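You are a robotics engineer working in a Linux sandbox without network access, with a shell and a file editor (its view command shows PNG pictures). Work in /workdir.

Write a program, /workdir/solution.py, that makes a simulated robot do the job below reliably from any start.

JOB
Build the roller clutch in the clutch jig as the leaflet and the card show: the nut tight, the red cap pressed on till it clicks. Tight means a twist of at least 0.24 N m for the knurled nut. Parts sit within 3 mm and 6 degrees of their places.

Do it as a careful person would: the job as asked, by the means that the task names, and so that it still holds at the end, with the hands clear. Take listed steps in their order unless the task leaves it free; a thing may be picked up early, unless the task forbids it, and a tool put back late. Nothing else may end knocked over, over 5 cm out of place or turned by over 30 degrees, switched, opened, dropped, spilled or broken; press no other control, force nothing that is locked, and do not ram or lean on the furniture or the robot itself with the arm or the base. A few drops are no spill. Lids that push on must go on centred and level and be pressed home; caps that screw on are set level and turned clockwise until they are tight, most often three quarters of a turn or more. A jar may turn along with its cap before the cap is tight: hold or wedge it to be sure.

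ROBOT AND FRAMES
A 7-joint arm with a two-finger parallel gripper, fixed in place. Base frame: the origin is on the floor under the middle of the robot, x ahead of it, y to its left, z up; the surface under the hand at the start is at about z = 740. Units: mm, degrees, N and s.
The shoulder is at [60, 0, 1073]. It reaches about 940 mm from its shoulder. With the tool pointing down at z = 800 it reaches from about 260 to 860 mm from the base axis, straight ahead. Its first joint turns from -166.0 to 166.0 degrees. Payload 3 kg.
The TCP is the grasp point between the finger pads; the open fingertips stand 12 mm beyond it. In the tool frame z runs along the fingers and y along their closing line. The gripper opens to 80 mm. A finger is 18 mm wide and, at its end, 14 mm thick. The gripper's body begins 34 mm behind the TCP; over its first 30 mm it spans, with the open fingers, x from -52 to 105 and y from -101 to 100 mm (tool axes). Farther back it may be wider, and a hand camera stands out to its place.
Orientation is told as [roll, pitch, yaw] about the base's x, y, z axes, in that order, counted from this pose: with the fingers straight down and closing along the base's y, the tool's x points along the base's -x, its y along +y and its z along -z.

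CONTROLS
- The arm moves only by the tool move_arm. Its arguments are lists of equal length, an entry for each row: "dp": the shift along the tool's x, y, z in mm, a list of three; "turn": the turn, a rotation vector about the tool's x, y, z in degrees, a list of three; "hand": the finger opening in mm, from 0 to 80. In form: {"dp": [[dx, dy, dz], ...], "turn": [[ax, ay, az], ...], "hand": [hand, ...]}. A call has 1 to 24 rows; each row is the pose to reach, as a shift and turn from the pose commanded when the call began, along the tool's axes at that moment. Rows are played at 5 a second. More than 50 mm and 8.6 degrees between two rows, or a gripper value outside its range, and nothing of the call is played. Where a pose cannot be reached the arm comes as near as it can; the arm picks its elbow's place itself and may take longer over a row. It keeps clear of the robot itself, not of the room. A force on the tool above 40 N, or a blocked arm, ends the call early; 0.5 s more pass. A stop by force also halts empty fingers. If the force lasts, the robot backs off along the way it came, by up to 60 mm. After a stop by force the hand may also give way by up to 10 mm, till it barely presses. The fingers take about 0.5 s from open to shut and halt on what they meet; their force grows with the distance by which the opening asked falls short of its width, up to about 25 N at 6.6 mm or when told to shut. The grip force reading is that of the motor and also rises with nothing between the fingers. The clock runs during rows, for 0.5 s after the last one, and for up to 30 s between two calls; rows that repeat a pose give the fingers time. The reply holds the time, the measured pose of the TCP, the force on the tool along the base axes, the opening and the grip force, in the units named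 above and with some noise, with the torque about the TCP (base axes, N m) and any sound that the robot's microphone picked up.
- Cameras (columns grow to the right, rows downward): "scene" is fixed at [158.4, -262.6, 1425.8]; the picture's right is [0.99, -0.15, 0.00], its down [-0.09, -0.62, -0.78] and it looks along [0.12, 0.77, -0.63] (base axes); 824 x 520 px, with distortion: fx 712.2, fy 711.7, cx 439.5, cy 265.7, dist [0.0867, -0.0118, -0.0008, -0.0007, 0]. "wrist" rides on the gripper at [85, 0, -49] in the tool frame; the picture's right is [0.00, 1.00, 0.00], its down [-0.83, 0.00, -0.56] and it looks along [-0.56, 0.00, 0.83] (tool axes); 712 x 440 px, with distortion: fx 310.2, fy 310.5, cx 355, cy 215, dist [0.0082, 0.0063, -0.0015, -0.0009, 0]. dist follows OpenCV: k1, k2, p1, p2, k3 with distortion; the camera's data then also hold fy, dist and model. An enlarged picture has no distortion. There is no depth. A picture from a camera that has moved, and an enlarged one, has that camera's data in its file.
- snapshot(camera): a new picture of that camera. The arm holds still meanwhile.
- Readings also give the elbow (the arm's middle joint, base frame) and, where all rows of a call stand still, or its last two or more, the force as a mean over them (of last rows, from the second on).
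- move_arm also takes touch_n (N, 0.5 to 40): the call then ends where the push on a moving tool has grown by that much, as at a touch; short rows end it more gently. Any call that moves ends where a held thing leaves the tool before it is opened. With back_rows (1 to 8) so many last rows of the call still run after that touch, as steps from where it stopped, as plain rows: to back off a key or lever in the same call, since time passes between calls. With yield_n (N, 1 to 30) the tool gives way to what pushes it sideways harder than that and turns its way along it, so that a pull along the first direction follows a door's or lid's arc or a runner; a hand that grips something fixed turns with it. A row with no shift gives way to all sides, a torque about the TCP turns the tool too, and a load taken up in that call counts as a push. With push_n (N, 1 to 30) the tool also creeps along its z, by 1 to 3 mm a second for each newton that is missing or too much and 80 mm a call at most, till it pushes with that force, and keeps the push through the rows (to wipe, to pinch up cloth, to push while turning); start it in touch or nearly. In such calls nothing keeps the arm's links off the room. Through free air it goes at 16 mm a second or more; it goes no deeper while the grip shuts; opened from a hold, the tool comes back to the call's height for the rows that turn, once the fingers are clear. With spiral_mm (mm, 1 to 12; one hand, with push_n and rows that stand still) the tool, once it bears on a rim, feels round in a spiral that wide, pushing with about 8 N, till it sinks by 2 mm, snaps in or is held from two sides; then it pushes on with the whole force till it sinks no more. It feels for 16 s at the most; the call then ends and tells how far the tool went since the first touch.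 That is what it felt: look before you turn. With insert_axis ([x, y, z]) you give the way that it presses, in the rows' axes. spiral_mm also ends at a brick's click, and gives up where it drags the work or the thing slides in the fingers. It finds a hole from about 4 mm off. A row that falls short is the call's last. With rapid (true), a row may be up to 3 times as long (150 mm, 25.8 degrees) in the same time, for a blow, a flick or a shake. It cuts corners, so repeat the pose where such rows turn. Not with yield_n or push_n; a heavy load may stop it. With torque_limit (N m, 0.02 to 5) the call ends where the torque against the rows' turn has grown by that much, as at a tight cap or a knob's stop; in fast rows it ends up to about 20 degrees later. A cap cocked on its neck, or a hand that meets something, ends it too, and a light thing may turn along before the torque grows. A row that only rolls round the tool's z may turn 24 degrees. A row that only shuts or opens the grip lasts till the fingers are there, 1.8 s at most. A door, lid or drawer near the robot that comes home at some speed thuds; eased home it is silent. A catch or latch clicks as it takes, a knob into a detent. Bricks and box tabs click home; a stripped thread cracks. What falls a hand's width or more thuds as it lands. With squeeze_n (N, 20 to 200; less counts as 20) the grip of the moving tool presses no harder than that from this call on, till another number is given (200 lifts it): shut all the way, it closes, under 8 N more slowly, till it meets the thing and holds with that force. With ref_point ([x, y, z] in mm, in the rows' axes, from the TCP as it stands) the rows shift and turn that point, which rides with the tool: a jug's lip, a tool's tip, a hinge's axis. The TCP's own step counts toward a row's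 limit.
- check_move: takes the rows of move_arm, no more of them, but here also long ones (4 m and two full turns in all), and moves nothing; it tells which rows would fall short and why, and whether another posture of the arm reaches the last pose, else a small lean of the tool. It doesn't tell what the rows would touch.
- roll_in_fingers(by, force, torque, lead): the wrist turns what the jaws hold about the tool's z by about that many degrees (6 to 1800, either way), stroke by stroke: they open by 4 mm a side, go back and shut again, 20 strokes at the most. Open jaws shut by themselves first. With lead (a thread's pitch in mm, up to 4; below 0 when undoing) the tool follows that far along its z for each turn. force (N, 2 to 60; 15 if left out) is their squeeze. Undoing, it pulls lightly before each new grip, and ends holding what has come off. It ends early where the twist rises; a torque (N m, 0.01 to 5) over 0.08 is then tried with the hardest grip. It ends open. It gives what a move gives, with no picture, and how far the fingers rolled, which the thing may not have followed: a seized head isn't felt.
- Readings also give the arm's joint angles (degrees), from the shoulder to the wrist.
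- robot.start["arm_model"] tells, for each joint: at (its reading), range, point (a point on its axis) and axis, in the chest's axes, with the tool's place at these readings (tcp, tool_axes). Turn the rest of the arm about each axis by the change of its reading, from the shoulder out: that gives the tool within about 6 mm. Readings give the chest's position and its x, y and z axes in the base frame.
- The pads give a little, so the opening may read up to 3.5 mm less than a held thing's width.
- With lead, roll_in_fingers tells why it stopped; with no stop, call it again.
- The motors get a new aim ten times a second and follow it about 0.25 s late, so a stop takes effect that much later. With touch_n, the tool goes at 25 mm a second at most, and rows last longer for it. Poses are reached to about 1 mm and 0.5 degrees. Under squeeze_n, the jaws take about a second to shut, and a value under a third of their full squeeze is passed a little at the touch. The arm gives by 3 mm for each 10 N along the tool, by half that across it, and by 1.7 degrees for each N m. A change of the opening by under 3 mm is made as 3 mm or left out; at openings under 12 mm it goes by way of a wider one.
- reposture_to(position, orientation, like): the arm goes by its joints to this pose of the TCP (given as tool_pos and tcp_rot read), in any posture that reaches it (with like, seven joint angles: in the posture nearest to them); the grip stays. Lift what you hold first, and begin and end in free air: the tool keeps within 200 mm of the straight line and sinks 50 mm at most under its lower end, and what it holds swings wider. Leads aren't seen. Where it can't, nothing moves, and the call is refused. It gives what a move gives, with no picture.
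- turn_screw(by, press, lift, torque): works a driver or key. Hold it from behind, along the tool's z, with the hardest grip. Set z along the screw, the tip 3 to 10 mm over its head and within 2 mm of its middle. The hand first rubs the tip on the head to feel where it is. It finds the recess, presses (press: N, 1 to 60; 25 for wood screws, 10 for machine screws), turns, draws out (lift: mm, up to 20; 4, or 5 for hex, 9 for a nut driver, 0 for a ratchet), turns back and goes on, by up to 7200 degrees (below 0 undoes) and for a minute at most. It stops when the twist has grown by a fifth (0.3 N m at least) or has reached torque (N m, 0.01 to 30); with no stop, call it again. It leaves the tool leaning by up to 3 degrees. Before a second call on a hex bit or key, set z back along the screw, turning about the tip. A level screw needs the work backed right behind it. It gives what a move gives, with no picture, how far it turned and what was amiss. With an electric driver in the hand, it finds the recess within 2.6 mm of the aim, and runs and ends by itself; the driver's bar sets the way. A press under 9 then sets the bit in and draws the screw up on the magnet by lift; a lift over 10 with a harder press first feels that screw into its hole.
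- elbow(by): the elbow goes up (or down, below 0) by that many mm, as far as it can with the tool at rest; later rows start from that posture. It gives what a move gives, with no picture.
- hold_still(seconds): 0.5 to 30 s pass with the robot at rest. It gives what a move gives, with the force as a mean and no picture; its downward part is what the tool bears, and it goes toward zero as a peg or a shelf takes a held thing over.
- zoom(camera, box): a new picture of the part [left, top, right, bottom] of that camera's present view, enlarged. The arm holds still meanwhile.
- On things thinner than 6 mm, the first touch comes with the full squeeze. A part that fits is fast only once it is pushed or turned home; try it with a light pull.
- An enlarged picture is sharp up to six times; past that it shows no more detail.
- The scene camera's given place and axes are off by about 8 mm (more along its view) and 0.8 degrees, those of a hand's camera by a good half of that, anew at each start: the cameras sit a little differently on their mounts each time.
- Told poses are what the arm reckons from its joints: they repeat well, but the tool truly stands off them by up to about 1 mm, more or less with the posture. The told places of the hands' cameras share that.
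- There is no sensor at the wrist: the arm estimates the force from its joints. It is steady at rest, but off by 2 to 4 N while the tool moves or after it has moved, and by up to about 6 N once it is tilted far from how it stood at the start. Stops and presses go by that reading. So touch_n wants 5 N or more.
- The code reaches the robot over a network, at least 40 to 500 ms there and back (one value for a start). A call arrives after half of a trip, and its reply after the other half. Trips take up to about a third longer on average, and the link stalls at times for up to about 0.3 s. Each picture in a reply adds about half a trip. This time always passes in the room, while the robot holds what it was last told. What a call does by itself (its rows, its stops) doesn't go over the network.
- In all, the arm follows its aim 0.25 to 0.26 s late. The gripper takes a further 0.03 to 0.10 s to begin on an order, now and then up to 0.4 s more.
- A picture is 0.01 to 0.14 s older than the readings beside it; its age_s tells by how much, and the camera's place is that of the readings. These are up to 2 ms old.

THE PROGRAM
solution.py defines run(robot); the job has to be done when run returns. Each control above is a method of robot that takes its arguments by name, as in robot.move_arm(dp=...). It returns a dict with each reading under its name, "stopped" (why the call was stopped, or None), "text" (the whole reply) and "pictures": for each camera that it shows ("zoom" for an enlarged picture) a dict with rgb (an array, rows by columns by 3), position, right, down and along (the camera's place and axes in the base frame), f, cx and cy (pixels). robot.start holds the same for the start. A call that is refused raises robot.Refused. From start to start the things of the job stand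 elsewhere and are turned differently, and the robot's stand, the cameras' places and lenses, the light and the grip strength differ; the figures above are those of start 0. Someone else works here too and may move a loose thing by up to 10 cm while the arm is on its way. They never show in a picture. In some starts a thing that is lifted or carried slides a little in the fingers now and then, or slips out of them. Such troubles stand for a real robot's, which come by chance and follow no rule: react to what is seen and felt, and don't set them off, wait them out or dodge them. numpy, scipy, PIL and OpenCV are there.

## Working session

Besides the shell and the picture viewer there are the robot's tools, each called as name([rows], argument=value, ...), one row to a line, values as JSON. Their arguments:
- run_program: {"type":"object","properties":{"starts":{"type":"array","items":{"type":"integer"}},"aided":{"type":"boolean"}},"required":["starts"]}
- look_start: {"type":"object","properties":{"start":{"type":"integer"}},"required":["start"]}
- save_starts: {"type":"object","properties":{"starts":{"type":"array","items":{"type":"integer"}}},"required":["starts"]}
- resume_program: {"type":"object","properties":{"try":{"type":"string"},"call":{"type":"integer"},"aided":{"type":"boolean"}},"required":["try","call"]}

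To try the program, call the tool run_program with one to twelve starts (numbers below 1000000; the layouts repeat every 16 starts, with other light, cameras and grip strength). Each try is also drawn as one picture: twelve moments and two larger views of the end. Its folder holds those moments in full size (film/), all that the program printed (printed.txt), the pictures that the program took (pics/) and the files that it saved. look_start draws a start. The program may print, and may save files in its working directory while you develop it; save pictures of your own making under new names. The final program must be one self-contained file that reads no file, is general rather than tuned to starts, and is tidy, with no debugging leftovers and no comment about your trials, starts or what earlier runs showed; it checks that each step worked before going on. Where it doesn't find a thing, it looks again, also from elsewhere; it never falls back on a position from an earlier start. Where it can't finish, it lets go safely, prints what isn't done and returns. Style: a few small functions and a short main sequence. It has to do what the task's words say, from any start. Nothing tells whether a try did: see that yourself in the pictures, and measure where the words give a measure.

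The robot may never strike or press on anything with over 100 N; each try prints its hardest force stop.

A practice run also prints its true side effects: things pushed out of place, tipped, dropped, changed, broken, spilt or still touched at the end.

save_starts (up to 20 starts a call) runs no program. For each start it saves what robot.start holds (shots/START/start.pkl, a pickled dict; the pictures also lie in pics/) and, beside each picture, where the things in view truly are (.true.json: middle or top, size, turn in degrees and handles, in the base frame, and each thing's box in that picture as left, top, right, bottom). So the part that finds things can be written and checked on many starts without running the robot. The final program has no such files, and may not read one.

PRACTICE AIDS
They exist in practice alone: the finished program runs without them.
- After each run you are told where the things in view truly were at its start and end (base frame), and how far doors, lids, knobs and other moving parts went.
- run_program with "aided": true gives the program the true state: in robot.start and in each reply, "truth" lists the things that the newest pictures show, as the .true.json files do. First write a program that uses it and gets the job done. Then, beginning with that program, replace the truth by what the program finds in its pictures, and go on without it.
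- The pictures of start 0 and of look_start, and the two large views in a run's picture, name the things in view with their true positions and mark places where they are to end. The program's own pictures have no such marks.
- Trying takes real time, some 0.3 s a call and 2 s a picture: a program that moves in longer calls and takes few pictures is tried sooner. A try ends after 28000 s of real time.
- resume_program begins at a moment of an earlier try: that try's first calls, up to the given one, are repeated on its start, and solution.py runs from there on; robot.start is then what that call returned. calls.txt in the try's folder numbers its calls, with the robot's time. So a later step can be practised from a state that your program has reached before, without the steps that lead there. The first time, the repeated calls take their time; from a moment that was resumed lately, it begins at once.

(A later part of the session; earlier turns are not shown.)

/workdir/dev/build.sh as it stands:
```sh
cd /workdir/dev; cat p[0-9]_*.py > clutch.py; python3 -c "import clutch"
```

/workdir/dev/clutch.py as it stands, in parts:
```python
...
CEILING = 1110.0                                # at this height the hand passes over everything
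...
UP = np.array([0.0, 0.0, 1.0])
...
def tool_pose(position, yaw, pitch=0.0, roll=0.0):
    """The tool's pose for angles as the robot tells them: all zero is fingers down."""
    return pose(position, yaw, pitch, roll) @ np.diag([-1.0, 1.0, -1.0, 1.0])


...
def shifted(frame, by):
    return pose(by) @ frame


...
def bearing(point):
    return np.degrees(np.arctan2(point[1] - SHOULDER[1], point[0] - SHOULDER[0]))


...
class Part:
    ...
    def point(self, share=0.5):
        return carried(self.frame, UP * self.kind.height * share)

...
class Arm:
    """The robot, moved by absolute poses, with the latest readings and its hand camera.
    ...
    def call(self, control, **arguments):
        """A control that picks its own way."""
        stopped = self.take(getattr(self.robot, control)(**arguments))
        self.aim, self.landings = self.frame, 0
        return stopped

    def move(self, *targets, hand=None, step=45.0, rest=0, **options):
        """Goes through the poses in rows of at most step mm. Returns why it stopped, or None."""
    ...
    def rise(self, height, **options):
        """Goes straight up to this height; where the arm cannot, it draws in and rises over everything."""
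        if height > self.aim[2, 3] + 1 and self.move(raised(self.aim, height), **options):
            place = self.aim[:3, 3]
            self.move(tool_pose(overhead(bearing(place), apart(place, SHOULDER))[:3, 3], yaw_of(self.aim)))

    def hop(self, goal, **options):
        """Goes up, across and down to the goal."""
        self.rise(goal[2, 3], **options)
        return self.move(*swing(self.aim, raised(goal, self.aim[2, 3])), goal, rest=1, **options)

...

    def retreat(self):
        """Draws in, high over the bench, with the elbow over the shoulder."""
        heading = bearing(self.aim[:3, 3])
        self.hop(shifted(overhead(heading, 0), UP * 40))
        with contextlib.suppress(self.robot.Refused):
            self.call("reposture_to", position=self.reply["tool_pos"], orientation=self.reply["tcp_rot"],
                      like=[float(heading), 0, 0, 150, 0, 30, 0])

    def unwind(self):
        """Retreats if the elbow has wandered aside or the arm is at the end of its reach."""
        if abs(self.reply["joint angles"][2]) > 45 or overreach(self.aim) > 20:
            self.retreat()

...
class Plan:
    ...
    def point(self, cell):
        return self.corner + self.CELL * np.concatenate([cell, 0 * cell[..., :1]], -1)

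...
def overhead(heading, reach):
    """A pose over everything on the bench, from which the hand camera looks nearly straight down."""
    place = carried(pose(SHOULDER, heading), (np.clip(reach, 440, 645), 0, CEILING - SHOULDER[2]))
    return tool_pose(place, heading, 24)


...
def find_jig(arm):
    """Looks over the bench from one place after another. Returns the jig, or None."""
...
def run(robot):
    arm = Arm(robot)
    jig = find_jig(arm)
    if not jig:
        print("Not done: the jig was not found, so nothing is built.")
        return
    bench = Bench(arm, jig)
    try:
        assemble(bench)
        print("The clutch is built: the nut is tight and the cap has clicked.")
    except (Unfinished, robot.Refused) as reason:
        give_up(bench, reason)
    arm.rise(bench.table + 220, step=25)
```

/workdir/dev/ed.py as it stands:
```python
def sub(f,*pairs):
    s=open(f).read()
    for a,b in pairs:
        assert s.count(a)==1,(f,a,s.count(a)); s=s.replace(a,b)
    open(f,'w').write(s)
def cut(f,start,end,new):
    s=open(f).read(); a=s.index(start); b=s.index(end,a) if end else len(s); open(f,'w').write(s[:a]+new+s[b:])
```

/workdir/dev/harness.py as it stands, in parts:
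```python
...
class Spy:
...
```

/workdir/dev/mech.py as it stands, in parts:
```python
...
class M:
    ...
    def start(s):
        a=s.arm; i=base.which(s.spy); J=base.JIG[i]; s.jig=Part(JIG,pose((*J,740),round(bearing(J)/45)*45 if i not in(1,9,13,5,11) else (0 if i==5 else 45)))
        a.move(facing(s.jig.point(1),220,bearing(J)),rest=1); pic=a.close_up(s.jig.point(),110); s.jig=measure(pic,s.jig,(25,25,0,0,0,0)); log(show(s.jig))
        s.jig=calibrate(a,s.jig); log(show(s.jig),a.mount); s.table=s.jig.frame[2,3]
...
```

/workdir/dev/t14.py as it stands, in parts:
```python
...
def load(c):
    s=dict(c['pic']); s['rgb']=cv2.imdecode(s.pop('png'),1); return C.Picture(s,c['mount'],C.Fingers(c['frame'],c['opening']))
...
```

```bash
cd /workdir/dev; python3 - <<'E'
from ed import *
cut('p3_arm.py','    def retreat(self):','    def unwind(self):','''    def reposture(self, goal, usual=True):
        """Goes by the joints to the goal; if usual, with the elbow over the shoulder. Returns whether it could."""
        angles = Rotation.from_matrix(goal[:3, :3] * (-1, 1, -1)).as_euler("xyz", degrees=True)
        posture = {"like": [float(bearing(goal[:3, 3])), 0, 0, 110, 0, 100, 0]} if usual else {}
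        try:
            self.call("reposture_to", position=goal[:3, 3].tolist(), orientation=angles.tolist(), **posture)
        except self.robot.Refused:
            return False
        return True

    def unfold(self):
        """Takes up the usual posture. Where the robot's own post bars the way, the hand goes round behind it."""
        heading = bearing(self.aim[:3, 3])
        self.rise(CEILING)
        if self.reposture(overhead(heading, 560)):
            return
        for behind in heading + np.copysign(np.arange(30, 150, 30), heading):
            self.reposture(tool_pose(overhead(behind, 0)[:3, 3], behind), usual=False)
            if self.reposture(overhead(0, 560)):
                self.move(*[overhead(heading * k, 560) for k in np.linspace(0, 1, 7)])
                return

    def retreat(self):
        """Draws in, high over the bench, with the elbow over the shoulder."""
        self.hop(shifted(overhead(bearing(self.aim[:3, 3]), 0), UP * 40))
        self.reposture(self.frame)

''')
sub('p7_job.py',('''    arm = Arm(robot)
    jig = find_jig''','''    arm = Arm(robot)
    arm.unfold()
    jig = find_jig'''))
E
sh build.sh
cat > ../solution.py <<'E'
import sys; sys.path.insert(0,'/workdir/dev')
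from harness import *
import clutch as C
def run(robot):
    spy=Spy(robot); arm=C.Arm(spy)
    J=lambda: (np.round(arm.reply['joint angles']).astype(int).tolist(),np.round(arm.reply['tool_pos']).astype(int).tolist())
    r=arm.reposture; out=[]
    arm.reposture=lambda *a,**k: (out.append(r(*a,**k)),out[-1])[1]
    arm.unfold(); print(out,*J()); arm.retreat(); print(out[-1],*J())
E
```

```text
(no output)
```

run_program(starts=[89])

```text
start 89: the program ran to its end; ended at 30 s after 11 calls; force stops 0; side effects: none; picture: runs/056_start89/film.png
truly, at the start (base frame, mm): clutch shaft middle [29.0, 557.0, 780.0], turned 165.0 degrees; bronze bush middle [158.0, 496.0, 744.0], turned 58.0 degrees; clutch drum middle [94.0, 829.0, 755.0], turned 132.0 degrees; cam star middle [131.0, 711.0, 750.0], turned 46.0 degrees; rubber spring middle [424.0, 337.0, 750.0], turned 114.0 degrees; steel roller middle [157.0, 427.0, 750.0], turned -35.0 degrees; rubber spring middle [359.0, 615.0, 750.0], turned -130.0 degrees; steel roller middle [328.0, 484.0, 750.0], turned -46.0 degrees; rubber spring middle [433.0, 515.0, 750.0], turned -92.0 degrees; steel roller middle [290.0, 660.0, 750.0], turned 86.0 degrees; rubber spring middle [245.0, 514.0, 750.0], turned 180.0 degrees; steel roller middle [359.0, 546.0, 750.0], turned -22.0 degrees; clutch cover middle [232.0, 784.0, 746.0], turned -134.0 degrees; knurled nut middle [305.0, 397.0, 745.0], turned 109.0 degrees; thread cap middle [332.0, 578.0, 747.0], turned 158.0 degrees
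truly, at the end (base frame, mm): clutch shaft middle [29.0, 557.0, 780.0], turned 165.0 degrees; bronze bush middle [158.0, 496.0, 744.0], turned 58.0 degrees; clutch drum middle [94.0, 829.0, 755.0], turned 132.0 degrees; cam star middle [131.0, 711.0, 750.0], turned 46.0 degrees; rubber spring middle [424.0, 337.0, 750.0], turned 114.0 degrees; steel roller middle [157.0, 427.0, 750.0], turned -35.0 degrees; rubber spring middle [359.0, 615.0, 750.0], turned -130.0 degrees; steel roller middle [328.0, 484.0, 750.0], turned -46.0 degrees; rubber spring middle [433.0, 515.0, 750.0], turned -92.0 degrees; steel roller middle [290.0, 660.0, 750.0], turned 86.0 degrees; rubber spring middle [245.0, 514.0, 750.0], turned 180.0 degrees; steel roller middle [359.0, 546.0, 750.0], turned -22.0 degrees; clutch cover middle [232.0, 784.0, 746.0], turned -134.0 degrees; knurled nut middle [305.0, 397.0, 745.0], turned 109.0 degrees; thread cap middle [332.0, 578.0, 747.0], turned 158.0 degrees
[False, True, False, True, True] [80, 24, 51, 87, -14, 101, 12] [-229, 480, 1110]
False [17, 18, 112, 110, -12, 100, 13] [-166, 378, 1150]
```

```bash
cd /workdir/dev; python3 - <<'E'
from ed import *
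cut('p3_arm.py','    def unfold(self):','    def retreat(self):','''    def unfold(self):
        """Takes up the usual posture. Where the robot's own post bars the way, the hand goes round behind it."""
        heading = bearing(self.aim[:3, 3])
        ahead = np.clip(heading, -90, 90)
        self.rise(CEILING)
        if self.reposture(overhead(ahead, 560)):
            return
        for behind in heading + np.copysign(np.arange(30, 150, 30), heading):
            self.reposture(tool_pose(overhead(behind, 0)[:3, 3], behind), usual=False)
            if self.reposture(overhead(0, 560)):
                self.move(*[overhead(ahead * k, 560) for k in np.linspace(0, 1, 6)])
                return

''')
E
sh build.sh
cat > ../solution.py <<'E'
import sys; sys.path.insert(0,'/workdir/dev')
from harness import *
import clutch as C
def run(robot):
    spy=Spy(robot); arm=C.Arm(spy)
    J=lambda: (np.round(arm.reply['joint angles']).astype(int).tolist(),np.round(arm.reply['tool_pos']).astype(int).tolist())
    r=arm.reposture; out=[]
    arm.reposture=lambda *a,**k: (out.append(r(*a,**k)),out[-1])[1]
    print(*J()); arm.unfold(); print(out,*J()); jig=C.find_jig(arm); print(jig and (jig.point().round(),C.bearing(jig.point()).round()),*J()); arm.retreat(); print(out[-1],*J())
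E
python3 - <<'E'
import pickle,glob,json,numpy as np
for f in sorted(glob.glob('/workdir/shots/*/start.pkl')):
    s=pickle.load(open(f,'rb')); d=f.rsplit('/',1)[0]
    T={}
    for g in glob.glob(d+'/pics/*.true.json'):
        t=json.load(open(g)); t=t if isinstance(t,list) else t.get('things',t)
        for i,x in enumerate(t):
            if 'centre' in x: T[tuple(x['centre'])]=x
    b=[np.degrees(np.arctan2(c[1],c[0]-60)) for c in T]
    if b: print(d.split('/')[-1], round(np.degrees(np.arctan2(s['tool_pos'][1],s['tool_pos'][0]-60))), round(min(b)), round(max(b)),len(b),end=' | ')
E
```

```text
0 50 30 91 15 | 1 28 37 97 15 | 10 80 35 87 15 | 1000 1 -29 49 16 | 1001 52 43 93 15 | 1002 99 35 104 16 | 1003 49 41 91 15 | 1004 67 35 90 15 | 1005 96 47 108 16 | 1006 58 31 92 16 | 1007 38 34 94 15 | 1008 51 30 91 16 | 1009 42 37 97 15 | 1010 -32 -75 -7 16 | 1011 78 19 85 15 | 1012 -34 -16 52 15 | 1013 34 1 53 16 | 1014 69 35 85 15 | 1015 19 -15 44 16 | 1016 -4 -29 49 16 | 1017 84 43 93 15 | 1018 45 35 87 15 | 1019 77 41 91 15 | 11 91 41 97 16 | 12 84 35 90 15 | 13 32 47 95 15 | 14 103 31 92 15 | 15 106 34 94 15 | 2 -24 -75 -7 16 | 26 107 35 104 16 | 3 45 19 85 15 | 4 -5 -16 52 16 | 42 113 35 104 16 | 5 33 1 53 15 | 6 34 35 85 15 | 64 110 30 109 16 | 7 42 -15 62 16 | 73 117 43 93 15 | 79 115 34 106 16 | 8 -4 -29 49 16 | 89 121 43 93 15 | 9 45 43 93 15 | 
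```

run_program(starts=[89,73,79,1012])

```text
start 89: the program ran to its end; ended at 72 s after 29 calls; force stops 0; side effects: none; picture: runs/057_start89/film.png
truly, at the start (base frame, mm): clutch shaft middle [29.0, 557.0, 780.0], turned 165.0 degrees; bronze bush middle [158.0, 496.0, 744.0], turned 58.0 degrees; clutch drum middle [94.0, 829.0, 755.0], turned 132.0 degrees; cam star middle [131.0, 711.0, 750.0], turned 46.0 degrees; rubber spring middle [424.0, 337.0, 750.0], turned 114.0 degrees; steel roller middle [157.0, 427.0, 750.0], turned -35.0 degrees; rubber spring middle [359.0, 615.0, 750.0], turned -130.0 degrees; steel roller middle [328.0, 484.0, 750.0], turned -46.0 degrees; rubber spring middle [433.0, 515.0, 750.0], turned -92.0 degrees; steel roller middle [290.0, 660.0, 750.0], turned 86.0 degrees; rubber spring middle [245.0, 514.0, 750.0], turned 180.0 degrees; steel roller middle [359.0, 546.0, 750.0], turned -22.0 degrees; clutch cover middle [232.0, 784.0, 746.0], turned -134.0 degrees; knurled nut middle [305.0, 397.0, 745.0], turned 109.0 degrees; thread cap middle [332.0, 578.0, 747.0], turned 158.0 degrees
truly, at the end (base frame, mm): clutch shaft middle [29.0, 557.0, 780.0], turned 165.0 degrees; bronze bush middle [158.0, 496.0, 744.0], turned 58.0 degrees; clutch drum middle [94.0, 829.0, 755.0], turned 132.0 degrees; cam star middle [131.0, 711.0, 750.0], turned 46.0 degrees; rubber spring middle [424.0, 337.0, 750.0], turned 114.0 degrees; steel roller middle [157.0, 427.0, 750.0], turned -35.0 degrees; rubber spring middle [359.0, 615.0, 750.0], turned -130.0 degrees; steel roller middle [328.0, 484.0, 750.0], turned -46.0 degrees; rubber spring middle [433.0, 515.0, 750.0], turned -92.0 degrees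; steel roller middle [290.0, 660.0, 750.0], turned 86.0 degrees; rubber spring middle [245.0, 514.0, 750.0], turned 180.0 degrees; steel roller middle [359.0, 546.0, 750.0], turned -22.0 degrees; clutch cover middle [232.0, 784.0, 746.0], turned -134.0 degrees; knurled nut middle [305.0, 397.0, 745.0], turned 109.0 degrees; thread cap middle [332.0, 578.0, 747.0], turned 158.0 degrees
[56, -43, 56, 136, 35, 74, 92] [-161, 365, 1093]
[False, True, False, True, True] [58, 20, 39, 88, -10, 100, 8] [60, 559, 1107]
(array([231., 620., 753.]), np.float64(75.0)) [71, 33, 4, 106, -4, 41, 2] [230, 623, 854]
True [67, -6, 7, 111, 0, 99, -1] [176, 425, 1150]

start 73: the program ran to its end; ended at 51 s after 22 calls; force stops 0; side effects: none; picture: runs/057_start73/film.png
truly, at the start (base frame, mm): clutch shaft middle [29.0, 557.0, 780.0], turned 165.0 degrees; bronze bush middle [158.0, 496.0, 744.0], turned 58.0 degrees; clutch drum middle [94.0, 829.0, 755.0], turned 132.0 degrees; cam star middle [131.0, 711.0, 750.0], turned 46.0 degrees; rubber spring middle [424.0, 337.0, 750.0], turned 114.0 degrees; steel roller middle [157.0, 427.0, 750.0], turned -35.0 degrees; rubber spring middle [359.0, 615.0, 750.0], turned -130.0 degrees; steel roller middle [328.0, 484.0, 750.0], turned -46.0 degrees; rubber spring middle [433.0, 515.0, 750.0], turned -92.0 degrees; steel roller middle [290.0, 660.0, 750.0], turned 86.0 degrees; rubber spring middle [245.0, 514.0, 750.0], turned 180.0 degrees; steel roller middle [359.0, 546.0, 750.0], turned -22.0 degrees; clutch cover middle [232.0, 784.0, 746.0], turned -134.0 degrees; knurled nut middle [305.0, 397.0, 745.0], turned 109.0 degrees; thread cap middle [332.0, 578.0, 747.0], turned 158.0 degrees
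truly, at the end (base frame, mm): clutch shaft middle [29.0, 557.0, 780.0], turned 165.0 degrees; bronze bush middle [158.0, 496.0, 744.0], turned 58.0 degrees; clutch drum middle [94.0, 829.0, 755.0], turned 132.0 degrees; cam star middle [131.0, 711.0, 750.0], turned 46.0 degrees; rubber spring middle [424.0, 337.0, 750.0], turned 114.0 degrees; steel roller middle [157.0, 427.0, 750.0], turned -35.0 degrees; rubber spring middle [359.0, 615.0, 750.0], turned -130.0 degrees; steel roller middle [328.0, 484.0, 750.0], turned -46.0 degrees; rubber spring middle [433.0, 515.0, 750.0], turned -92.0 degrees; steel roller middle [290.0, 660.0, 750.0], turned 86.0 degrees; rubber spring middle [245.0, 514.0, 750.0], turned 180.0 degrees; steel roller middle [359.0, 546.0, 750.0], turned -22.0 degrees; clutch cover middle [232.0, 784.0, 746.0], turned -134.0 degrees; knurled nut middle [305.0, 397.0, 745.0], turned 109.0 degrees; thread cap middle [332.0, 578.0, 747.0], turned 158.0 degrees
[62, -3, 55, 124, 3, 58, 115] [-183, 470, 1048]
[True] [93, 17, -3, 87, 1, 100, 0] [60, 560, 1110]
(array([231., 620., 752.]), np.float64(75.0)) [83, 32, -9, 108, 7, 41, -4] [230, 614, 854]
True [74, -5, 0, 110, 0, 99, 0] [178, 424, 1150]

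start 79: the program ran to its end; ended at 46 s after 23 calls; force stops 0; side effects: none; picture: runs/057_start79/film.png
truly, at the start (base frame, mm): clutch shaft middle [161.0, 517.0, 780.0], turned 57.0 degrees; bronze bush middle [270.0, 322.0, 744.0], turned 154.0 degrees; clutch drum middle [102.0, 752.0, 755.0], turned 83.0 degrees; cam star middle [18.0, 610.0, 750.0], turned 156.0 degrees; rubber spring middle [383.0, 385.0, 750.0], turned 54.0 degrees; steel roller middle [390.0, 718.0, 750.0], turned -171.0 degrees; rubber spring middle [208.0, 548.0, 750.0], turned 70.0 degrees; steel roller middle [480.0, 279.0, 750.0], turned -31.0 degrees; rubber spring middle [355.0, 476.0, 750.0], turned 168.0 degrees; steel roller middle [140.0, 412.0, 750.0], turned 158.0 degrees; rubber spring middle [450.0, 568.0, 750.0], turned 97.0 degrees; steel roller middle [215.0, 492.0, 750.0], turned -133.0 degrees; clutch cover middle [480.0, 413.0, 746.0], turned -165.0 degrees; knurled nut middle [385.0, 446.0, 745.0], turned -51.0 degrees; thread cap middle [571.0, 485.0, 747.0], turned 25.0 degrees; grey plug middle [-155.0, 747.0, 747.0], turned -45.0 degrees
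truly, at the end (base frame, mm): clutch shaft middle [161.0, 517.0, 780.0], turned 57.0 degrees; bronze bush middle [270.0, 322.0, 744.0], turned 154.0 degrees; clutch drum middle [102.0, 752.0, 755.0], turned 83.0 degrees; cam star middle [18.0, 610.0, 750.0], turned 156.0 degrees; rubber spring middle [383.0, 385.0, 750.0], turned 54.0 degrees; steel roller middle [390.0, 718.0, 750.0], turned -171.0 degrees; rubber spring middle [208.0, 548.0, 750.0], turned 70.0 degrees; steel roller middle [480.0, 279.0, 750.0], turned -31.0 degrees; rubber spring middle [355.0, 476.0, 750.0], turned 168.0 degrees; steel roller middle [140.0, 412.0, 750.0], turned 158.0 degrees; rubber spring middle [450.0, 568.0, 750.0], turned 97.0 degrees; steel roller middle [215.0, 492.0, 750.0], turned -133.0 degrees; clutch cover middle [480.0, 413.0, 746.0], turned -165.0 degrees; knurled nut middle [385.0, 446.0, 745.0], turned -51.0 degrees; thread cap middle [571.0, 485.0, 747.0], turned 25.0 degrees
[89, -8, 26, 126, 4, 61, 113] [-158, 459, 1072]
[True] [93, 17, -4, 88, 1, 99, -1] [60, 560, 1110]
(array([302., 550., 752.]), np.float64(66.0)) [81, 27, -14, 117, 10, 37, -7] [294, 550, 854]
True [66, -6, 1, 111, 0, 99, 0] [232, 406, 1150]

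start 1012: the program ran to its end; ended at 52 s after 27 calls; force stops 0; side effects: none; picture: runs/057_start1012/film.png
truly, at the start (base frame, mm): clutch shaft middle [697.0, -43.0, 780.0], turned -44.0 degrees; bronze bush middle [526.0, 226.0, 744.0], turned 53.0 degrees; clutch drum middle [523.0, 418.0, 755.0], turned -8.0 degrees; cam star middle [370.0, 395.0, 750.0], turned -150.0 degrees; rubber spring middle [665.0, -164.0, 750.0], turned 109.0 degrees; steel roller middle [656.0, 113.0, 750.0], turned 167.0 degrees; rubber spring middle [458.0, 95.0, 750.0], turned 134.0 degrees; steel roller middle [364.0, -85.0, 750.0], turned 135.0 degrees; rubber spring middle [741.0, 115.0, 750.0], turned 14.0 degrees; steel roller middle [666.0, 279.0, 750.0], turned 46.0 degrees; rubber spring middle [653.0, 39.0, 750.0], turned -67.0 degrees; steel roller middle [532.0, -122.0, 750.0], turned 55.0 degrees; clutch cover middle [453.0, 5.0, 746.0], turned -85.0 degrees; knurled nut middle [473.0, 314.0, 745.0], turned -106.0 degrees; thread cap middle [543.0, 319.0, 747.0], turned -65.0 degrees
truly, at the end (base frame, mm): clutch shaft middle [697.0, -43.0, 780.0], turned -44.0 degrees; bronze bush middle [526.0, 226.0, 744.0], turned 53.0 degrees; clutch drum middle [523.0, 418.0, 755.0], turned -8.0 degrees; cam star middle [370.0, 395.0, 750.0], turned -150.0 degrees; rubber spring middle [665.0, -164.0, 750.0], turned 109.0 degrees; steel roller middle [656.0, 113.0, 750.0], turned 167.0 degrees; rubber spring middle [458.0, 95.0, 750.0], turned 134.0 degrees; steel roller middle [364.0, -85.0, 750.0], turned 135.0 degrees; rubber spring middle [741.0, 115.0, 750.0], turned 14.0 degrees; steel roller middle [666.0, 279.0, 750.0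], turned 46.0 degrees; rubber spring middle [653.0, 39.0, 750.0], turned -67.0 degrees; steel roller middle [532.0, -122.0, 750.0], turned 55.0 degrees; clutch cover middle [453.0, 5.0, 746.0], turned -85.0 degrees; knurled nut middle [473.0, 314.0, 745.0], turned -106.0 degrees; thread cap middle [543.0, 319.0, 747.0], turned -65.0 degrees
[21, -22, -53, 141, -22, 55, -17] [432, -249, 1017]
[True] [-32, 17, -2, 88, 0, 99, 0] [525, -312, 1110]
(array([552., 125., 753.]), np.float64(14.0)) [-2, 14, 16, 136, -8, 30, 5] [552, 123, 864]
True [7, -6, 7, 110, 0, 99, 0] [487, 108, 1151]
```

```bash
cd /workdir/dev; python3 - <<'E'
from ed import *
cut('p3_arm.py','    def unfold(self):','    def retreat(self):','''    def unfold(self):
        """Takes up the usual posture. Where the robot's own post bars the way, the hand goes round behind it."""
        heading = bearing(self.aim[:3, 3])
        goal = overhead(np.clip(heading, -90, 90), 560)
        self.rise(CEILING)
        for behind in heading + np.copysign(np.arange(30, 180, 30), heading):
            if self.reposture(goal) or (self.reposture(overhead(0, 560)) and self.reposture(goal)):
                return
            self.reposture(tool_pose(overhead(behind, 0)[:3, 3], behind), usual=False)

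''')
E
sh build.sh; cp clutch.py ../solution.py; awk 'length>120' clutch.py | wc -l; python3 -m pyflakes clutch.py 2>&1 | head; mkdir -p ../dev_bak4; cp p*.py clutch.py ../dev_bak4/
```

```text
0
python3.13: No module named pyflakes
```

run_program(starts=[89])

```text
start 89: the program ran to its end; ended at 784 s after 359 calls; force stops 0; side effects: none; picture: runs/058_start89/film.png
truly, at the start (base frame, mm): clutch shaft middle [29.0, 557.0, 780.0], turned 165.0 degrees; bronze bush middle [158.0, 496.0, 744.0], turned 58.0 degrees; clutch drum middle [94.0, 829.0, 755.0], turned 132.0 degrees; cam star middle [131.0, 711.0, 750.0], turned 46.0 degrees; rubber spring middle [424.0, 337.0, 750.0], turned 114.0 degrees; steel roller middle [157.0, 427.0, 750.0], turned -35.0 degrees; rubber spring middle [359.0, 615.0, 750.0], turned -130.0 degrees; steel roller middle [328.0, 484.0, 750.0], turned -46.0 degrees; rubber spring middle [433.0, 515.0, 750.0], turned -92.0 degrees; steel roller middle [290.0, 660.0, 750.0], turned 86.0 degrees; rubber spring middle [245.0, 514.0, 750.0], turned 180.0 degrees; steel roller middle [359.0, 546.0, 750.0], turned -22.0 degrees; clutch cover middle [232.0, 784.0, 746.0], turned -134.0 degrees; knurled nut middle [305.0, 397.0, 745.0], turned 109.0 degrees; thread cap middle [332.0, 578.0, 747.0], turned 158.0 degrees
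truly, at the end (base frame, mm): clutch drum middle [231.0, 620.0, 788.0], turned 83.0 degrees; cam star middle [231.0, 620.0, 789.0], turned -46.0 degrees; rubber spring middle [217.0, 594.0, 788.0], turned -145.0 degrees; steel roller middle [248.0, 596.0, 788.0], turned -34.0 degrees; steel roller middle [208.0, 604.0, 788.0], turned -52.0 degrees; clutch cover middle [231.0, 620.0, 805.0], turned -134.0 degrees; knurled nut middle [231.0, 620.0, 817.0], turned 111.0 degrees; thread cap middle [231.0, 620.0, 831.0], turned 114.0 degrees; clutch leaflet middle [464.0, 825.0, 873.0], turned -48.0 degrees; clutch card middle [154.0, 1010.0, 829.0], turned -65.0 degrees
The clutch is built: the nut is tight and the cap has clicked.
```

```bash
cd /workdir; ls runs/058_start89; ls runs/058_start89/pics | wc -l; ls runs/058_start89/pics | tail -12; grep -n "" runs/058_start89/calls.txt | sed -n '255,300p' | cut -c1-150; cat dev/g.py
```

```text
calls.txt
film
film.png
pics
printed.txt
solution.py
220
388_zoom.json
388_zoom.png
391_zoom.json
391_zoom.png
393_zoom.json
393_zoom.png
399_zoom.json
399_zoom.png
400_zoom.json
400_zoom.png
406_zoom.json
406_zoom.png
255:255 458.0 s move_arm
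256:256 458.5 s zoom
257:257 459.5 s zoom
258:258 461.3 s move_arm
259:259 463.0 s move_arm
260:260 464.5 s move_arm
261:261 466.2 s move_arm
262:262 468.0 s move_arm
263:263 468.5 s zoom
264:264 471.6 s check_move
265:265 474.9 s move_arm
266:266 475.4 s zoom
267:267 477.3 s move_arm
268:268 477.8 s zoom
269:269 480.1 s move_arm
270:270 481.8 s move_arm
271:271 482.6 s check_move
272:272 486.6 s move_arm
273:273 487.0 s zoom
274:274 488.3 s zoom
275:275 490.0 s move_arm
276:276 492.5 s move_arm
277:277 494.0 s move_arm
278:278 495.9 s move_arm
279:279 497.5 s move_arm
280:280 498.0 s zoom
281:281 501.1 s check_move
282:282 504.7 s move_arm
283:283 505.1 s zoom
284:284 507.0 s move_arm
285:285 507.5 s zoom
286:286 509.6 s move_arm
287:287 511.1 s move_arm
288:288 511.8 s check_move
289:289 516.8 s move_arm
290:290 518.3 s move_arm
291:291 518.7 s zoom
292:292 519.8 s zoom
293:293 521.4 s move_arm
294:294 523.4 s move_arm
295:295 524.9 s move_arm
296:296 526.6 s move_arm
297:297 528.3 s move_arm
298:298 528.7 s zoom
299:299 535.7 s move_arm
300:300 536.1 s zoom
import sys,cv2,glob,re
sys.path.insert(0,'/workdir/dev')
from base import grid
out,cols,w=sys.argv[1],int(sys.argv[2]),int(sys.argv[3]); fs=sys.argv[4:]
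ims=[]
for f in fs:
    im=cv2.imread(f); im=cv2.resize(im,(w,int(w*im.shape[0]/im.shape[1])),interpolation=cv2.INTER_AREA)
    cv2.putText(im,f.split('/')[-1][:-4],(3,14),0,.5,(0,255,255),1,cv2.LINE_AA); ims.append(im)
cv2.imwrite(f'/workdir/pics/{out}.png',grid(ims,cols))
```

run_program(starts=[94,95,96,97,98,99,100,101,102,103,104,105])

```text
start 94: the program ran to its end; ended at 751 s after 373 calls; force stops 0; side effects: none; picture: runs/059_start94/film.png
truly, at the start (base frame, mm): clutch shaft middle [33.0, 653.0, 780.0], turned -35.0 degrees; bronze bush middle [101.0, 527.0, 744.0], turned 139.0 degrees; clutch drum middle [269.0, 332.0, 755.0], turned -128.0 degrees; cam star middle [189.0, 606.0, 750.0], turned 63.0 degrees; rubber spring middle [446.0, 231.0, 750.0], turned -134.0 degrees; steel roller middle [357.0, 265.0, 750.0], turned -32.0 degrees; rubber spring middle [294.0, 253.0, 750.0], turned 116.0 degrees; steel roller middle [356.0, 631.0, 750.0], turned 94.0 degrees; rubber spring middle [382.0, 592.0, 750.0], turned -73.0 degrees; steel roller middle [366.0, 373.0, 750.0], turned -53.0 degrees; rubber spring middle [372.0, 538.0, 750.0], turned -148.0 degrees; steel roller middle [485.0, 332.0, 750.0], turned -152.0 degrees; clutch cover middle [410.0, 429.0, 746.0], turned 42.0 degrees; knurled nut middle [512.0, 467.0, 745.0], turned 63.0 degrees; thread cap middle [298.0, 205.0, 747.0], turned -85.0 degrees; clutch leaflet middle [552.0, 658.0, 873.0], turned -49.0 degrees
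truly, at the end (base frame, mm): clutch drum middle [302.0, 479.0, 788.0], turned -130.0 degrees; clutch cover middle [302.0, 478.0, 805.0], turned 85.0 degrees; knurled nut middle [302.0, 479.0, 817.0], turned 80.0 degrees; thread cap middle [302.0, 479.0, 831.0], turned -69.0 degrees; clutch leaflet middle [552.0, 658.0, 873.0], turned -49.0 degrees; clutch card middle [339.0, 895.0, 829.0], turned -53.0 degrees
The clutch is built: the nut is tight and the cap has clicked.

start 95: the program ran to its end; ended at 795 s after 382 calls; force stops 0; side effects: none; picture: runs/059_start95/film.png
truly, at the start (base frame, mm): clutch shaft middle [161.0, 517.0, 780.0], turned 57.0 degrees; bronze bush middle [270.0, 322.0, 744.0], turned 154.0 degrees; clutch drum middle [102.0, 752.0, 755.0], turned 83.0 degrees; cam star middle [18.0, 610.0, 750.0], turned 156.0 degrees; rubber spring middle [383.0, 385.0, 750.0], turned 54.0 degrees; steel roller middle [390.0, 718.0, 750.0], turned -171.0 degrees; rubber spring middle [208.0, 548.0, 750.0], turned 70.0 degrees; steel roller middle [480.0, 279.0, 750.0], turned -31.0 degrees; rubber spring middle [355.0, 476.0, 750.0], turned 168.0 degrees; steel roller middle [140.0, 412.0, 750.0], turned 158.0 degrees; rubber spring middle [450.0, 568.0, 750.0], turned 97.0 degrees; steel roller middle [215.0, 492.0, 750.0], turned -133.0 degrees; clutch cover middle [480.0, 413.0, 746.0], turned -165.0 degrees; knurled nut middle [385.0, 446.0, 745.0], turned -51.0 degrees; thread cap middle [571.0, 485.0, 747.0], turned 25.0 degrees; grey plug middle [-155.0, 747.0, 747.0], turned -45.0 degrees
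truly, at the end (base frame, mm): clutch drum middle [301.0, 550.0, 788.0], turned 67.0 degrees; clutch cover middle [302.0, 549.0, 805.0], turned -151.0 degrees; knurled nut middle [302.0, 549.0, 817.0], turned -79.0 degrees; thread cap middle [302.0, 549.0, 831.0], turned 39.0 degrees; clutch leaflet middle [556.0, 740.0, 873.0], turned -45.0 degrees; clutch card middle [235.0, 877.0, 829.0], turned -51.0 degrees
The clutch is built: the nut is tight and the cap has clicked.

start 96: the program ran to its end; ended at 698 s after 397 calls; force stops 0; side effects: none; picture: runs/059_start96/film.png
truly, at the start (base frame, mm): clutch shaft middle [299.0, 643.0, 780.0], turned -70.0 degrees; bronze bush middle [333.0, 444.0, 744.0], turned -131.0 degrees; clutch drum middle [83.0, 576.0, 755.0], turned 132.0 degrees; cam star middle [72.0, 732.0, 750.0], turned 7.0 degrees; rubber spring middle [373.0, 621.0, 750.0], turned 81.0 degrees; steel roller middle [361.0, 397.0, 750.0], turned -53.0 degrees; rubber spring middle [51.0, 445.0, 750.0], turned -104.0 degrees; steel roller middle [412.0, 373.0, 750.0], turned -90.0 degrees; rubber spring middle [336.0, 261.0, 750.0], turned -22.0 degrees; steel roller middle [397.0, 194.0, 750.0], turned -89.0 degrees; rubber spring middle [397.0, 243.0, 750.0], turned -163.0 degrees; steel roller middle [212.0, 370.0, 750.0], turned 84.0 degrees; clutch cover middle [474.0, 435.0, 746.0], turned 82.0 degrees; knurled nut middle [219.0, 427.0, 745.0], turned 121.0 degrees; thread cap middle [391.0, 539.0, 747.0], turned -135.0 degrees
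truly, at the end (base frame, mm): clutch drum middle [267.0, 514.0, 788.0], turned 118.0 degrees; clutch cover middle [267.0, 514.0, 805.0], turned 112.0 degrees; knurled nut middle [267.0, 514.0, 817.0], turned 124.0 degrees; thread cap middle [267.0, 514.0, 831.0], turned -133.0 degrees; clutch leaflet middle [508.0, 720.0, 873.0], turned -49.0 degrees; clutch card middle [176.0, 831.0, 829.0], turned -45.0 degrees
The clutch is built: the nut is tight and the cap has clicked.

start 97: the program ran to its end; ended at 620 s after 350 calls; force stops 0; side effects: none; picture: runs/059_start97/film.png
truly, at the start (base frame, mm): clutch shaft middle [236.0, 447.0, 780.0], turned -157.0 degrees; bronze bush middle [396.0, 637.0, 744.0], turned 156.0 degrees; clutch drum middle [-33.0, 764.0, 755.0], turned 92.0 degrees; cam star middle [176.0, 714.0, 750.0], turned -96.0 degrees; rubber spring middle [362.0, 540.0, 750.0], turned 96.0 degrees; steel roller middle [325.0, 350.0, 750.0], turned -110.0 degrees; rubber spring middle [270.0, 341.0, 750.0], turned 122.0 degrees; steel roller middle [545.0, 369.0, 750.0], turned 52.0 degrees; rubber spring middle [259.0, 685.0, 750.0], turned 52.0 degrees; steel roller middle [338.0, 401.0, 750.0], turned 125.0 degrees; rubber spring middle [206.0, 368.0, 750.0], turned -75.0 degrees; steel roller middle [416.0, 432.0, 750.0], turned 169.0 degrees; clutch cover middle [94.0, 597.0, 746.0], turned 177.0 degrees; knurled nut middle [279.0, 738.0, 745.0], turned 6.0 degrees; thread cap middle [333.0, 477.0, 747.0], turned -159.0 degrees
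truly, at the end (base frame, mm): clutch drum middle [267.0, 586.0, 788.0], turned 48.0 degrees; steel roller middle [290.0, 603.0, 788.0], turned 142.0 degrees; clutch cover middle [266.0, 585.0, 805.0], turned 160.0 degrees; knurled nut middle [267.0, 585.0, 817.0], turned 8.0 degrees; thread cap middle [267.0, 585.0, 831.0], turned -159.0 degrees; clutch leaflet middle [477.0, 793.0, 873.0], turned -46.0 degrees; clutch card middle [171.0, 950.0, 829.0], turned -53.0 degrees
The clutch is built: the nut is tight and the cap has clicked.

start 98: the program ran to its end; ended at 783 s after 380 calls; force stops 0; side effects: none; picture: runs/059_start98/film.png
truly, at the start (base frame, mm): clutch shaft middle [643.0, -72.0, 780.0], turned 18.0 degrees; bronze bush middle [578.0, -310.0, 744.0], turned 37.0 degrees; clutch drum middle [519.0, -174.0, 755.0], turned 79.0 degrees; cam star middle [326.0, -238.0, 750.0], turned -141.0 degrees; rubber spring middle [378.0, -116.0, 750.0], turned 49.0 degrees; steel roller middle [363.0, -399.0, 750.0], turned -160.0 degrees; rubber spring middle [396.0, -156.0, 750.0], turned -32.0 degrees; steel roller middle [375.0, -296.0, 750.0], turned 97.0 degrees; rubber spring middle [213.0, -369.0, 750.0], turned 37.0 degrees; steel roller middle [510.0, -389.0, 750.0], turned 15.0 degrees; rubber spring middle [192.0, -345.0, 750.0], turned 19.0 degrees; steel roller middle [251.0, -443.0, 750.0], turned 50.0 degrees; clutch cover middle [398.0, -537.0, 746.0], turned 141.0 degrees; knurled nut middle [160.0, -377.0, 745.0], turned 130.0 degrees; thread cap middle [423.0, -87.0, 747.0], turned -63.0 degrees; grey plug middle [641.0, 120.0, 747.0], turned -135.0 degrees
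truly, at the end (base frame, mm): clutch drum middle [443.0, -338.0, 788.0], turned 63.0 degrees; clutch cover middle [443.0, -337.0, 805.0], turned 154.0 degrees; knurled nut middle [443.0, -337.0, 817.0], turned 147.0 degrees; thread cap middle [443.0, -337.0, 831.0], turned -93.0 degrees; clutch leaflet middle [618.0, -613.0, 873.0], turned -131.0 degrees; clutch card middle [754.0, -275.0, 829.0], turned -168.0 degrees
The clutch is built: the nut is tight and the cap has clicked.

start 99: the program ran to its end; ended at 780 s after 391 calls; force stops 0; side effects: none; picture: runs/059_start99/film.png
truly, at the start (base frame, mm): clutch shaft middle [372.0, 602.0, 780.0], turned -137.0 degrees; bronze bush middle [314.0, 341.0, 744.0], turned -142.0 degrees; clutch drum middle [121.0, 685.0, 755.0], turned -24.0 degrees; cam star middle [161.0, 531.0, 750.0], turned -45.0 degrees; rubber spring middle [453.0, 416.0, 750.0], turned 24.0 degrees; steel roller middle [505.0, 156.0, 750.0], turned 65.0 degrees; rubber spring middle [373.0, 377.0, 750.0], turned 81.0 degrees; steel roller middle [513.0, 635.0, 750.0], turned -180.0 degrees; rubber spring middle [291.0, 487.0, 750.0], turned 99.0 degrees; steel roller middle [351.0, 452.0, 750.0], turned 33.0 degrees; rubber spring middle [309.0, 446.0, 750.0], turned -149.0 degrees; steel roller middle [624.0, 450.0, 750.0], turned -104.0 degrees; clutch cover middle [546.0, 309.0, 746.0], turned -76.0 degrees; knurled nut middle [675.0, 422.0, 745.0], turned -139.0 degrees; thread cap middle [495.0, 452.0, 747.0], turned 138.0 degrees
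truly, at the end (base frame, mm): clutch drum middle [407.0, 514.0, 788.0], turned -55.0 degrees; steel roller middle [384.0, 499.0, 788.0], turned 164.0 degrees; clutch cover middle [408.0, 514.0, 805.0], turned -47.0 degrees; knurled nut middle [408.0, 514.0, 817.0], turned -121.0 degrees; thread cap middle [408.0, 514.0, 831.0], turned 93.0 degrees; clutch leaflet middle [698.0, 686.0, 873.0], turned -46.0 degrees; clutch card middle [325.0, 862.0, 829.0], turned -28.0 degrees
The clutch is built: the nut is tight and the cap has clicked.

start 100: the program ran to its end; ended at 731 s after 416 calls; force stops 0; side effects: none; picture: runs/059_start100/film.png
truly, at the start (base frame, mm): clutch shaft middle [697.0, -43.0, 780.0], turned -44.0 degrees; bronze bush middle [526.0, 226.0, 744.0], turned 53.0 degrees; clutch drum middle [523.0, 418.0, 755.0], turned -8.0 degrees; cam star middle [370.0, 395.0, 750.0], turned -150.0 degrees; rubber spring middle [665.0, -164.0, 750.0], turned 109.0 degrees; steel roller middle [656.0, 113.0, 750.0], turned 167.0 degrees; rubber spring middle [458.0, 95.0, 750.0], turned 134.0 degrees; steel roller middle [364.0, -85.0, 750.0], turned 135.0 degrees; rubber spring middle [741.0, 115.0, 750.0], turned 14.0 degrees; steel roller middle [666.0, 279.0, 750.0], turned 46.0 degrees; rubber spring middle [653.0, 39.0, 750.0], turned -67.0 degrees; steel roller middle [532.0, -122.0, 750.0], turned 55.0 degrees; clutch cover middle [453.0, 5.0, 746.0], turned -85.0 degrees; knurled nut middle [473.0, 314.0, 745.0], turned -106.0 degrees; thread cap middle [543.0, 319.0, 747.0], turned -65.0 degrees; grey plug middle [369.0, 588.0, 747.0], turned -90.0 degrees
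truly, at the end (base frame, mm): clutch drum middle [552.0, 125.0, 788.0], turned -41.0 degrees; cam star middle [552.0, 125.0, 789.0], turned 179.0 degrees; steel roller middle [547.0, 97.0, 788.0], turned 93.0 degrees; steel roller middle [524.0, 129.0, 788.0], turned 31.0 degrees; rubber spring middle [525.0, 115.0, 788.0], turned -81.0 degrees; clutch cover middle [552.0, 125.0, 805.0], turned -71.0 degrees; knurled nut middle [552.0, 125.0, 817.0], turned -138.0 degrees; thread cap middle [552.0, 125.0, 831.0], turned -79.0 degrees; clutch leaflet middle [872.0, 110.0, 873.0], turned -88.0 degrees; clutch card middle [793.0, 457.0, 829.0], turned -108.0 degrees
The clutch is built: the nut is tight and the cap has clicked.

start 101: the program ran to its end; ended at 693 s after 372 calls; force stops 0; side effects: none; picture: runs/059_start101/film.png
truly, at the start (base frame, mm): clutch shaft middle [593.0, 390.0, 780.0], turned 99.0 degrees; bronze bush middle [654.0, 275.0, 744.0], turned 104.0 degrees; clutch drum middle [537.0, 488.0, 755.0], turned 75.0 degrees; cam star middle [384.0, 427.0, 750.0], turned -62.0 degrees; rubber spring middle [444.0, 340.0, 750.0], turned -88.0 degrees; steel roller middle [535.0, 162.0, 750.0], turned 61.0 degrees; rubber spring middle [417.0, 132.0, 750.0], turned -144.0 degrees; steel roller middle [535.0, 65.0, 750.0], turned -32.0 degrees; rubber spring middle [511.0, 286.0, 750.0], turned 96.0 degrees; steel roller middle [418.0, 16.0, 750.0], turned 117.0 degrees; rubber spring middle [363.0, 185.0, 750.0], turned -56.0 degrees; steel roller middle [505.0, 350.0, 750.0], turned -180.0 degrees; clutch cover middle [616.0, 11.0, 746.0], turned 135.0 degrees; knurled nut middle [479.0, 151.0, 745.0],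 turned 168.0 degrees; thread cap middle [576.0, 273.0, 747.0], turned 41.0 degrees
truly, at the end (base frame, mm): clutch drum middle [502.0, 225.0, 788.0], turned 44.0 degrees; cam star middle [502.0, 225.0, 789.0], turned -91.0 degrees; steel roller middle [497.0, 197.0, 788.0], turned 30.0 degrees; rubber spring middle [473.0, 217.0, 788.0], turned -175.0 degrees; steel roller middle [474.0, 231.0, 788.0], turned 150.0 degrees; clutch cover middle [502.0, 225.0, 805.0], turned 164.0 degrees; knurled nut middle [502.0, 225.0, 817.0], turned 93.0 degrees; thread cap middle [502.0, 225.0, 831.0], turned 72.0 degrees; clutch leaflet middle [805.0, 209.0, 873.0], turned -92.0 degrees; clutch card middle [711.0, 552.0, 829.0], turned -127.0 degrees
The clutch is built: the nut is tight and the cap has clicked.

start 102: the program ran to its end; ended at 1401 s after 804 calls; force stops 1, the hardest at 40 N; side effects: none; picture: runs/059_start102/film.png
truly, at the start (base frame, mm): clutch shaft middle [296.0, 435.0, 780.0], turned 129.0 degrees; bronze bush middle [420.0, 319.0, 744.0], turned -119.0 degrees; clutch drum middle [279.0, 806.0, 755.0], turned -72.0 degrees; cam star middle [119.0, 727.0, 750.0], turned 169.0 degrees; rubber spring middle [583.0, 466.0, 750.0], turned -43.0 degrees; steel roller middle [422.0, 420.0, 750.0], turned -68.0 degrees; rubber spring middle [505.0, 313.0, 750.0], turned -127.0 degrees; steel roller middle [623.0, 605.0, 750.0], turned -47.0 degrees; rubber spring middle [553.0, 547.0, 750.0], turned 104.0 degrees; steel roller middle [470.0, 413.0, 750.0], turned 141.0 degrees; rubber spring middle [632.0, 459.0, 750.0], turned -4.0 degrees; steel roller middle [543.0, 453.0, 750.0], turned -71.0 degrees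; clutch cover middle [420.0, 742.0, 746.0], turned 126.0 degrees; knurled nut middle [367.0, 578.0, 745.0], turned -171.0 degrees; thread cap middle [540.0, 391.0, 747.0], turned -76.0 degrees
truly, at the end (base frame, mm): clutch shaft middle [444.0, 550.0, 790.0], turned 134.0 degrees; clutch drum middle [443.0, 550.0, 788.0], turned 141.0 degrees; clutch cover middle [443.0, 550.0, 805.0], turned -40.0 degrees; knurled nut middle [444.0, 550.0, 817.0], turned 99.0 degrees; thread cap middle [306.0, 409.0, 747.0], turned -66.0 degrees
Not done: the thread cap does not go in. Not built in: thread cap.

start 103: the program ran to its end; ended at 698 s after 395 calls; force stops 0; side effects: none; picture: runs/059_start103/film.png
truly, at the start (base frame, mm): clutch shaft middle [389.0, 314.0, 780.0], turned -45.0 degrees; bronze bush middle [409.0, 153.0, 744.0], turned 8.0 degrees; clutch drum middle [640.0, 298.0, 755.0], turned -79.0 degrees; cam star middle [511.0, 392.0, 750.0], turned 0.0 degrees; rubber spring middle [604.0, -149.0, 750.0], turned -53.0 degrees; steel roller middle [545.0, -114.0, 750.0], turned 93.0 degrees; rubber spring middle [545.0, 293.0, 750.0], turned -148.0 degrees; steel roller middle [672.0, -161.0, 750.0], turned -38.0 degrees; rubber spring middle [671.0, 10.0, 750.0], turned -137.0 degrees; steel roller middle [473.0, 163.0, 750.0], turned -177.0 degrees; rubber spring middle [635.0, -83.0, 750.0], turned -153.0 degrees; steel roller middle [616.0, 32.0, 750.0], turned 93.0 degrees; clutch cover middle [467.0, -57.0, 746.0], turned 22.0 degrees; knurled nut middle [677.0, 121.0, 745.0], turned -176.0 degrees; thread cap middle [631.0, 119.0, 747.0], turned -1.0 degrees
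truly, at the end (base frame, mm): clutch drum middle [552.0, 126.0, 788.0], turned -95.0 degrees; cam star middle [552.0, 125.0, 789.0], turned 0.0 degrees; steel roller middle [547.0, 97.0, 788.0], turned -131.0 degrees; clutch cover middle [552.0, 126.0, 805.0], turned 51.0 degrees; knurled nut middle [552.0, 125.0, 817.0], turned 156.0 degrees; thread cap middle [552.0, 125.0, 831.0], turned -152.0 degrees; clutch leaflet middle [852.0, 82.0, 873.0], turned -88.0 degrees
The clutch is built: the nut is tight and the cap has clicked.

start 104: the program ran to its end; ended at 735 s after 352 calls; force stops 0; side effects: none; picture: runs/059_start104/film.png
truly, at the start (base frame, mm): clutch shaft middle [349.0, 335.0, 780.0], turned -51.0 degrees; bronze bush middle [500.0, -16.0, 744.0], turned -56.0 degrees; clutch drum middle [454.0, 420.0, 755.0], turned 76.0 degrees; cam star middle [376.0, 156.0, 750.0], turned 3.0 degrees; rubber spring middle [407.0, 305.0, 750.0], turned 107.0 degrees; steel roller middle [535.0, 269.0, 750.0], turned -126.0 degrees; rubber spring middle [546.0, -98.0, 750.0], turned -117.0 degrees; steel roller middle [579.0, -43.0, 750.0], turned -180.0 degrees; rubber spring middle [342.0, 222.0, 750.0], turned 109.0 degrees; steel roller middle [361.0, 98.0, 750.0], turned 86.0 degrees; rubber spring middle [474.0, -161.0, 750.0], turned -63.0 degrees; steel roller middle [434.0, 68.0, 750.0], turned -45.0 degrees; clutch cover middle [628.0, 231.0, 746.0], turned -146.0 degrees; knurled nut middle [369.0, 50.0, 745.0], turned -90.0 degrees; thread cap middle [319.0, -141.0, 747.0], turned -1.0 degrees; grey plug middle [319.0, 588.0, 747.0], turned -90.0 degrees
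truly, at the end (base frame, mm): clutch drum middle [502.0, 124.0, 788.0], turned 44.0 degrees; steel roller middle [497.0, 96.0, 788.0], turned 0.0 degrees; clutch cover middle [502.0, 124.0, 805.0], turned -148.0 degrees; knurled nut middle [502.0, 125.0, 817.0], turned -124.0 degrees; thread cap middle [502.0, 125.0, 831.0], turned 59.0 degrees; clutch leaflet middle [815.0, 115.0, 873.0], turned -94.0 degrees; clutch card middle [730.0, 471.0, 829.0], turned -75.0 degrees
The clutch is built: the nut is tight and the cap has clicked.

start 105: the program ran to its end; ended at 665 s after 346 calls; force stops 0; side effects: none; picture: runs/059_start105/film.png
truly, at the start (base frame, mm): clutch shaft middle [28.0, 557.0, 780.0], turned 165.0 degrees; bronze bush middle [158.0, 496.0, 744.0], turned 58.0 degrees; clutch drum middle [94.0, 829.0, 755.0], turned 132.0 degrees; cam star middle [131.0, 711.0, 750.0], turned 46.0 degrees; rubber spring middle [424.0, 337.0, 750.0], turned 114.0 degrees; steel roller middle [157.0, 427.0, 750.0], turned -35.0 degrees; rubber spring middle [359.0, 616.0, 750.0], turned -130.0 degrees; steel roller middle [328.0, 484.0, 750.0], turned -46.0 degrees; rubber spring middle [433.0, 515.0, 750.0], turned -92.0 degrees; steel roller middle [290.0, 660.0, 750.0], turned 86.0 degrees; rubber spring middle [245.0, 514.0, 750.0], turned 180.0 degrees; steel roller middle [359.0, 546.0, 750.0], turned -22.0 degrees; clutch cover middle [232.0, 784.0, 746.0], turned -134.0 degrees; knurled nut middle [305.0, 397.0, 745.0], turned 109.0 degrees; thread cap middle [332.0, 578.0, 747.0], turned 158.0 degrees
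truly, at the end (base frame, mm): clutch drum middle [231.0, 620.0, 788.0], turned 83.0 degrees; cam star middle [231.0, 620.0, 789.0], turned -46.0 degrees; rubber spring middle [217.0, 594.0, 788.0], turned -145.0 degrees; steel roller middle [248.0, 597.0, 788.0], turned -20.0 degrees; steel roller middle [208.0, 604.0, 788.0], turned -52.0 degrees; clutch cover middle [231.0, 620.0, 805.0], turned -135.0 degrees; knurled nut middle [231.0, 620.0, 817.0], turned 111.0 degrees; thread cap middle [231.0, 620.0, 831.0], turned 114.0 degrees; clutch leaflet middle [464.0, 825.0, 873.0], turned -48.0 degrees; clutch card middle [154.0, 1010.0, 829.0], turned -65.0 degrees
The clutch is built: the nut is tight and the cap has clicked.
```

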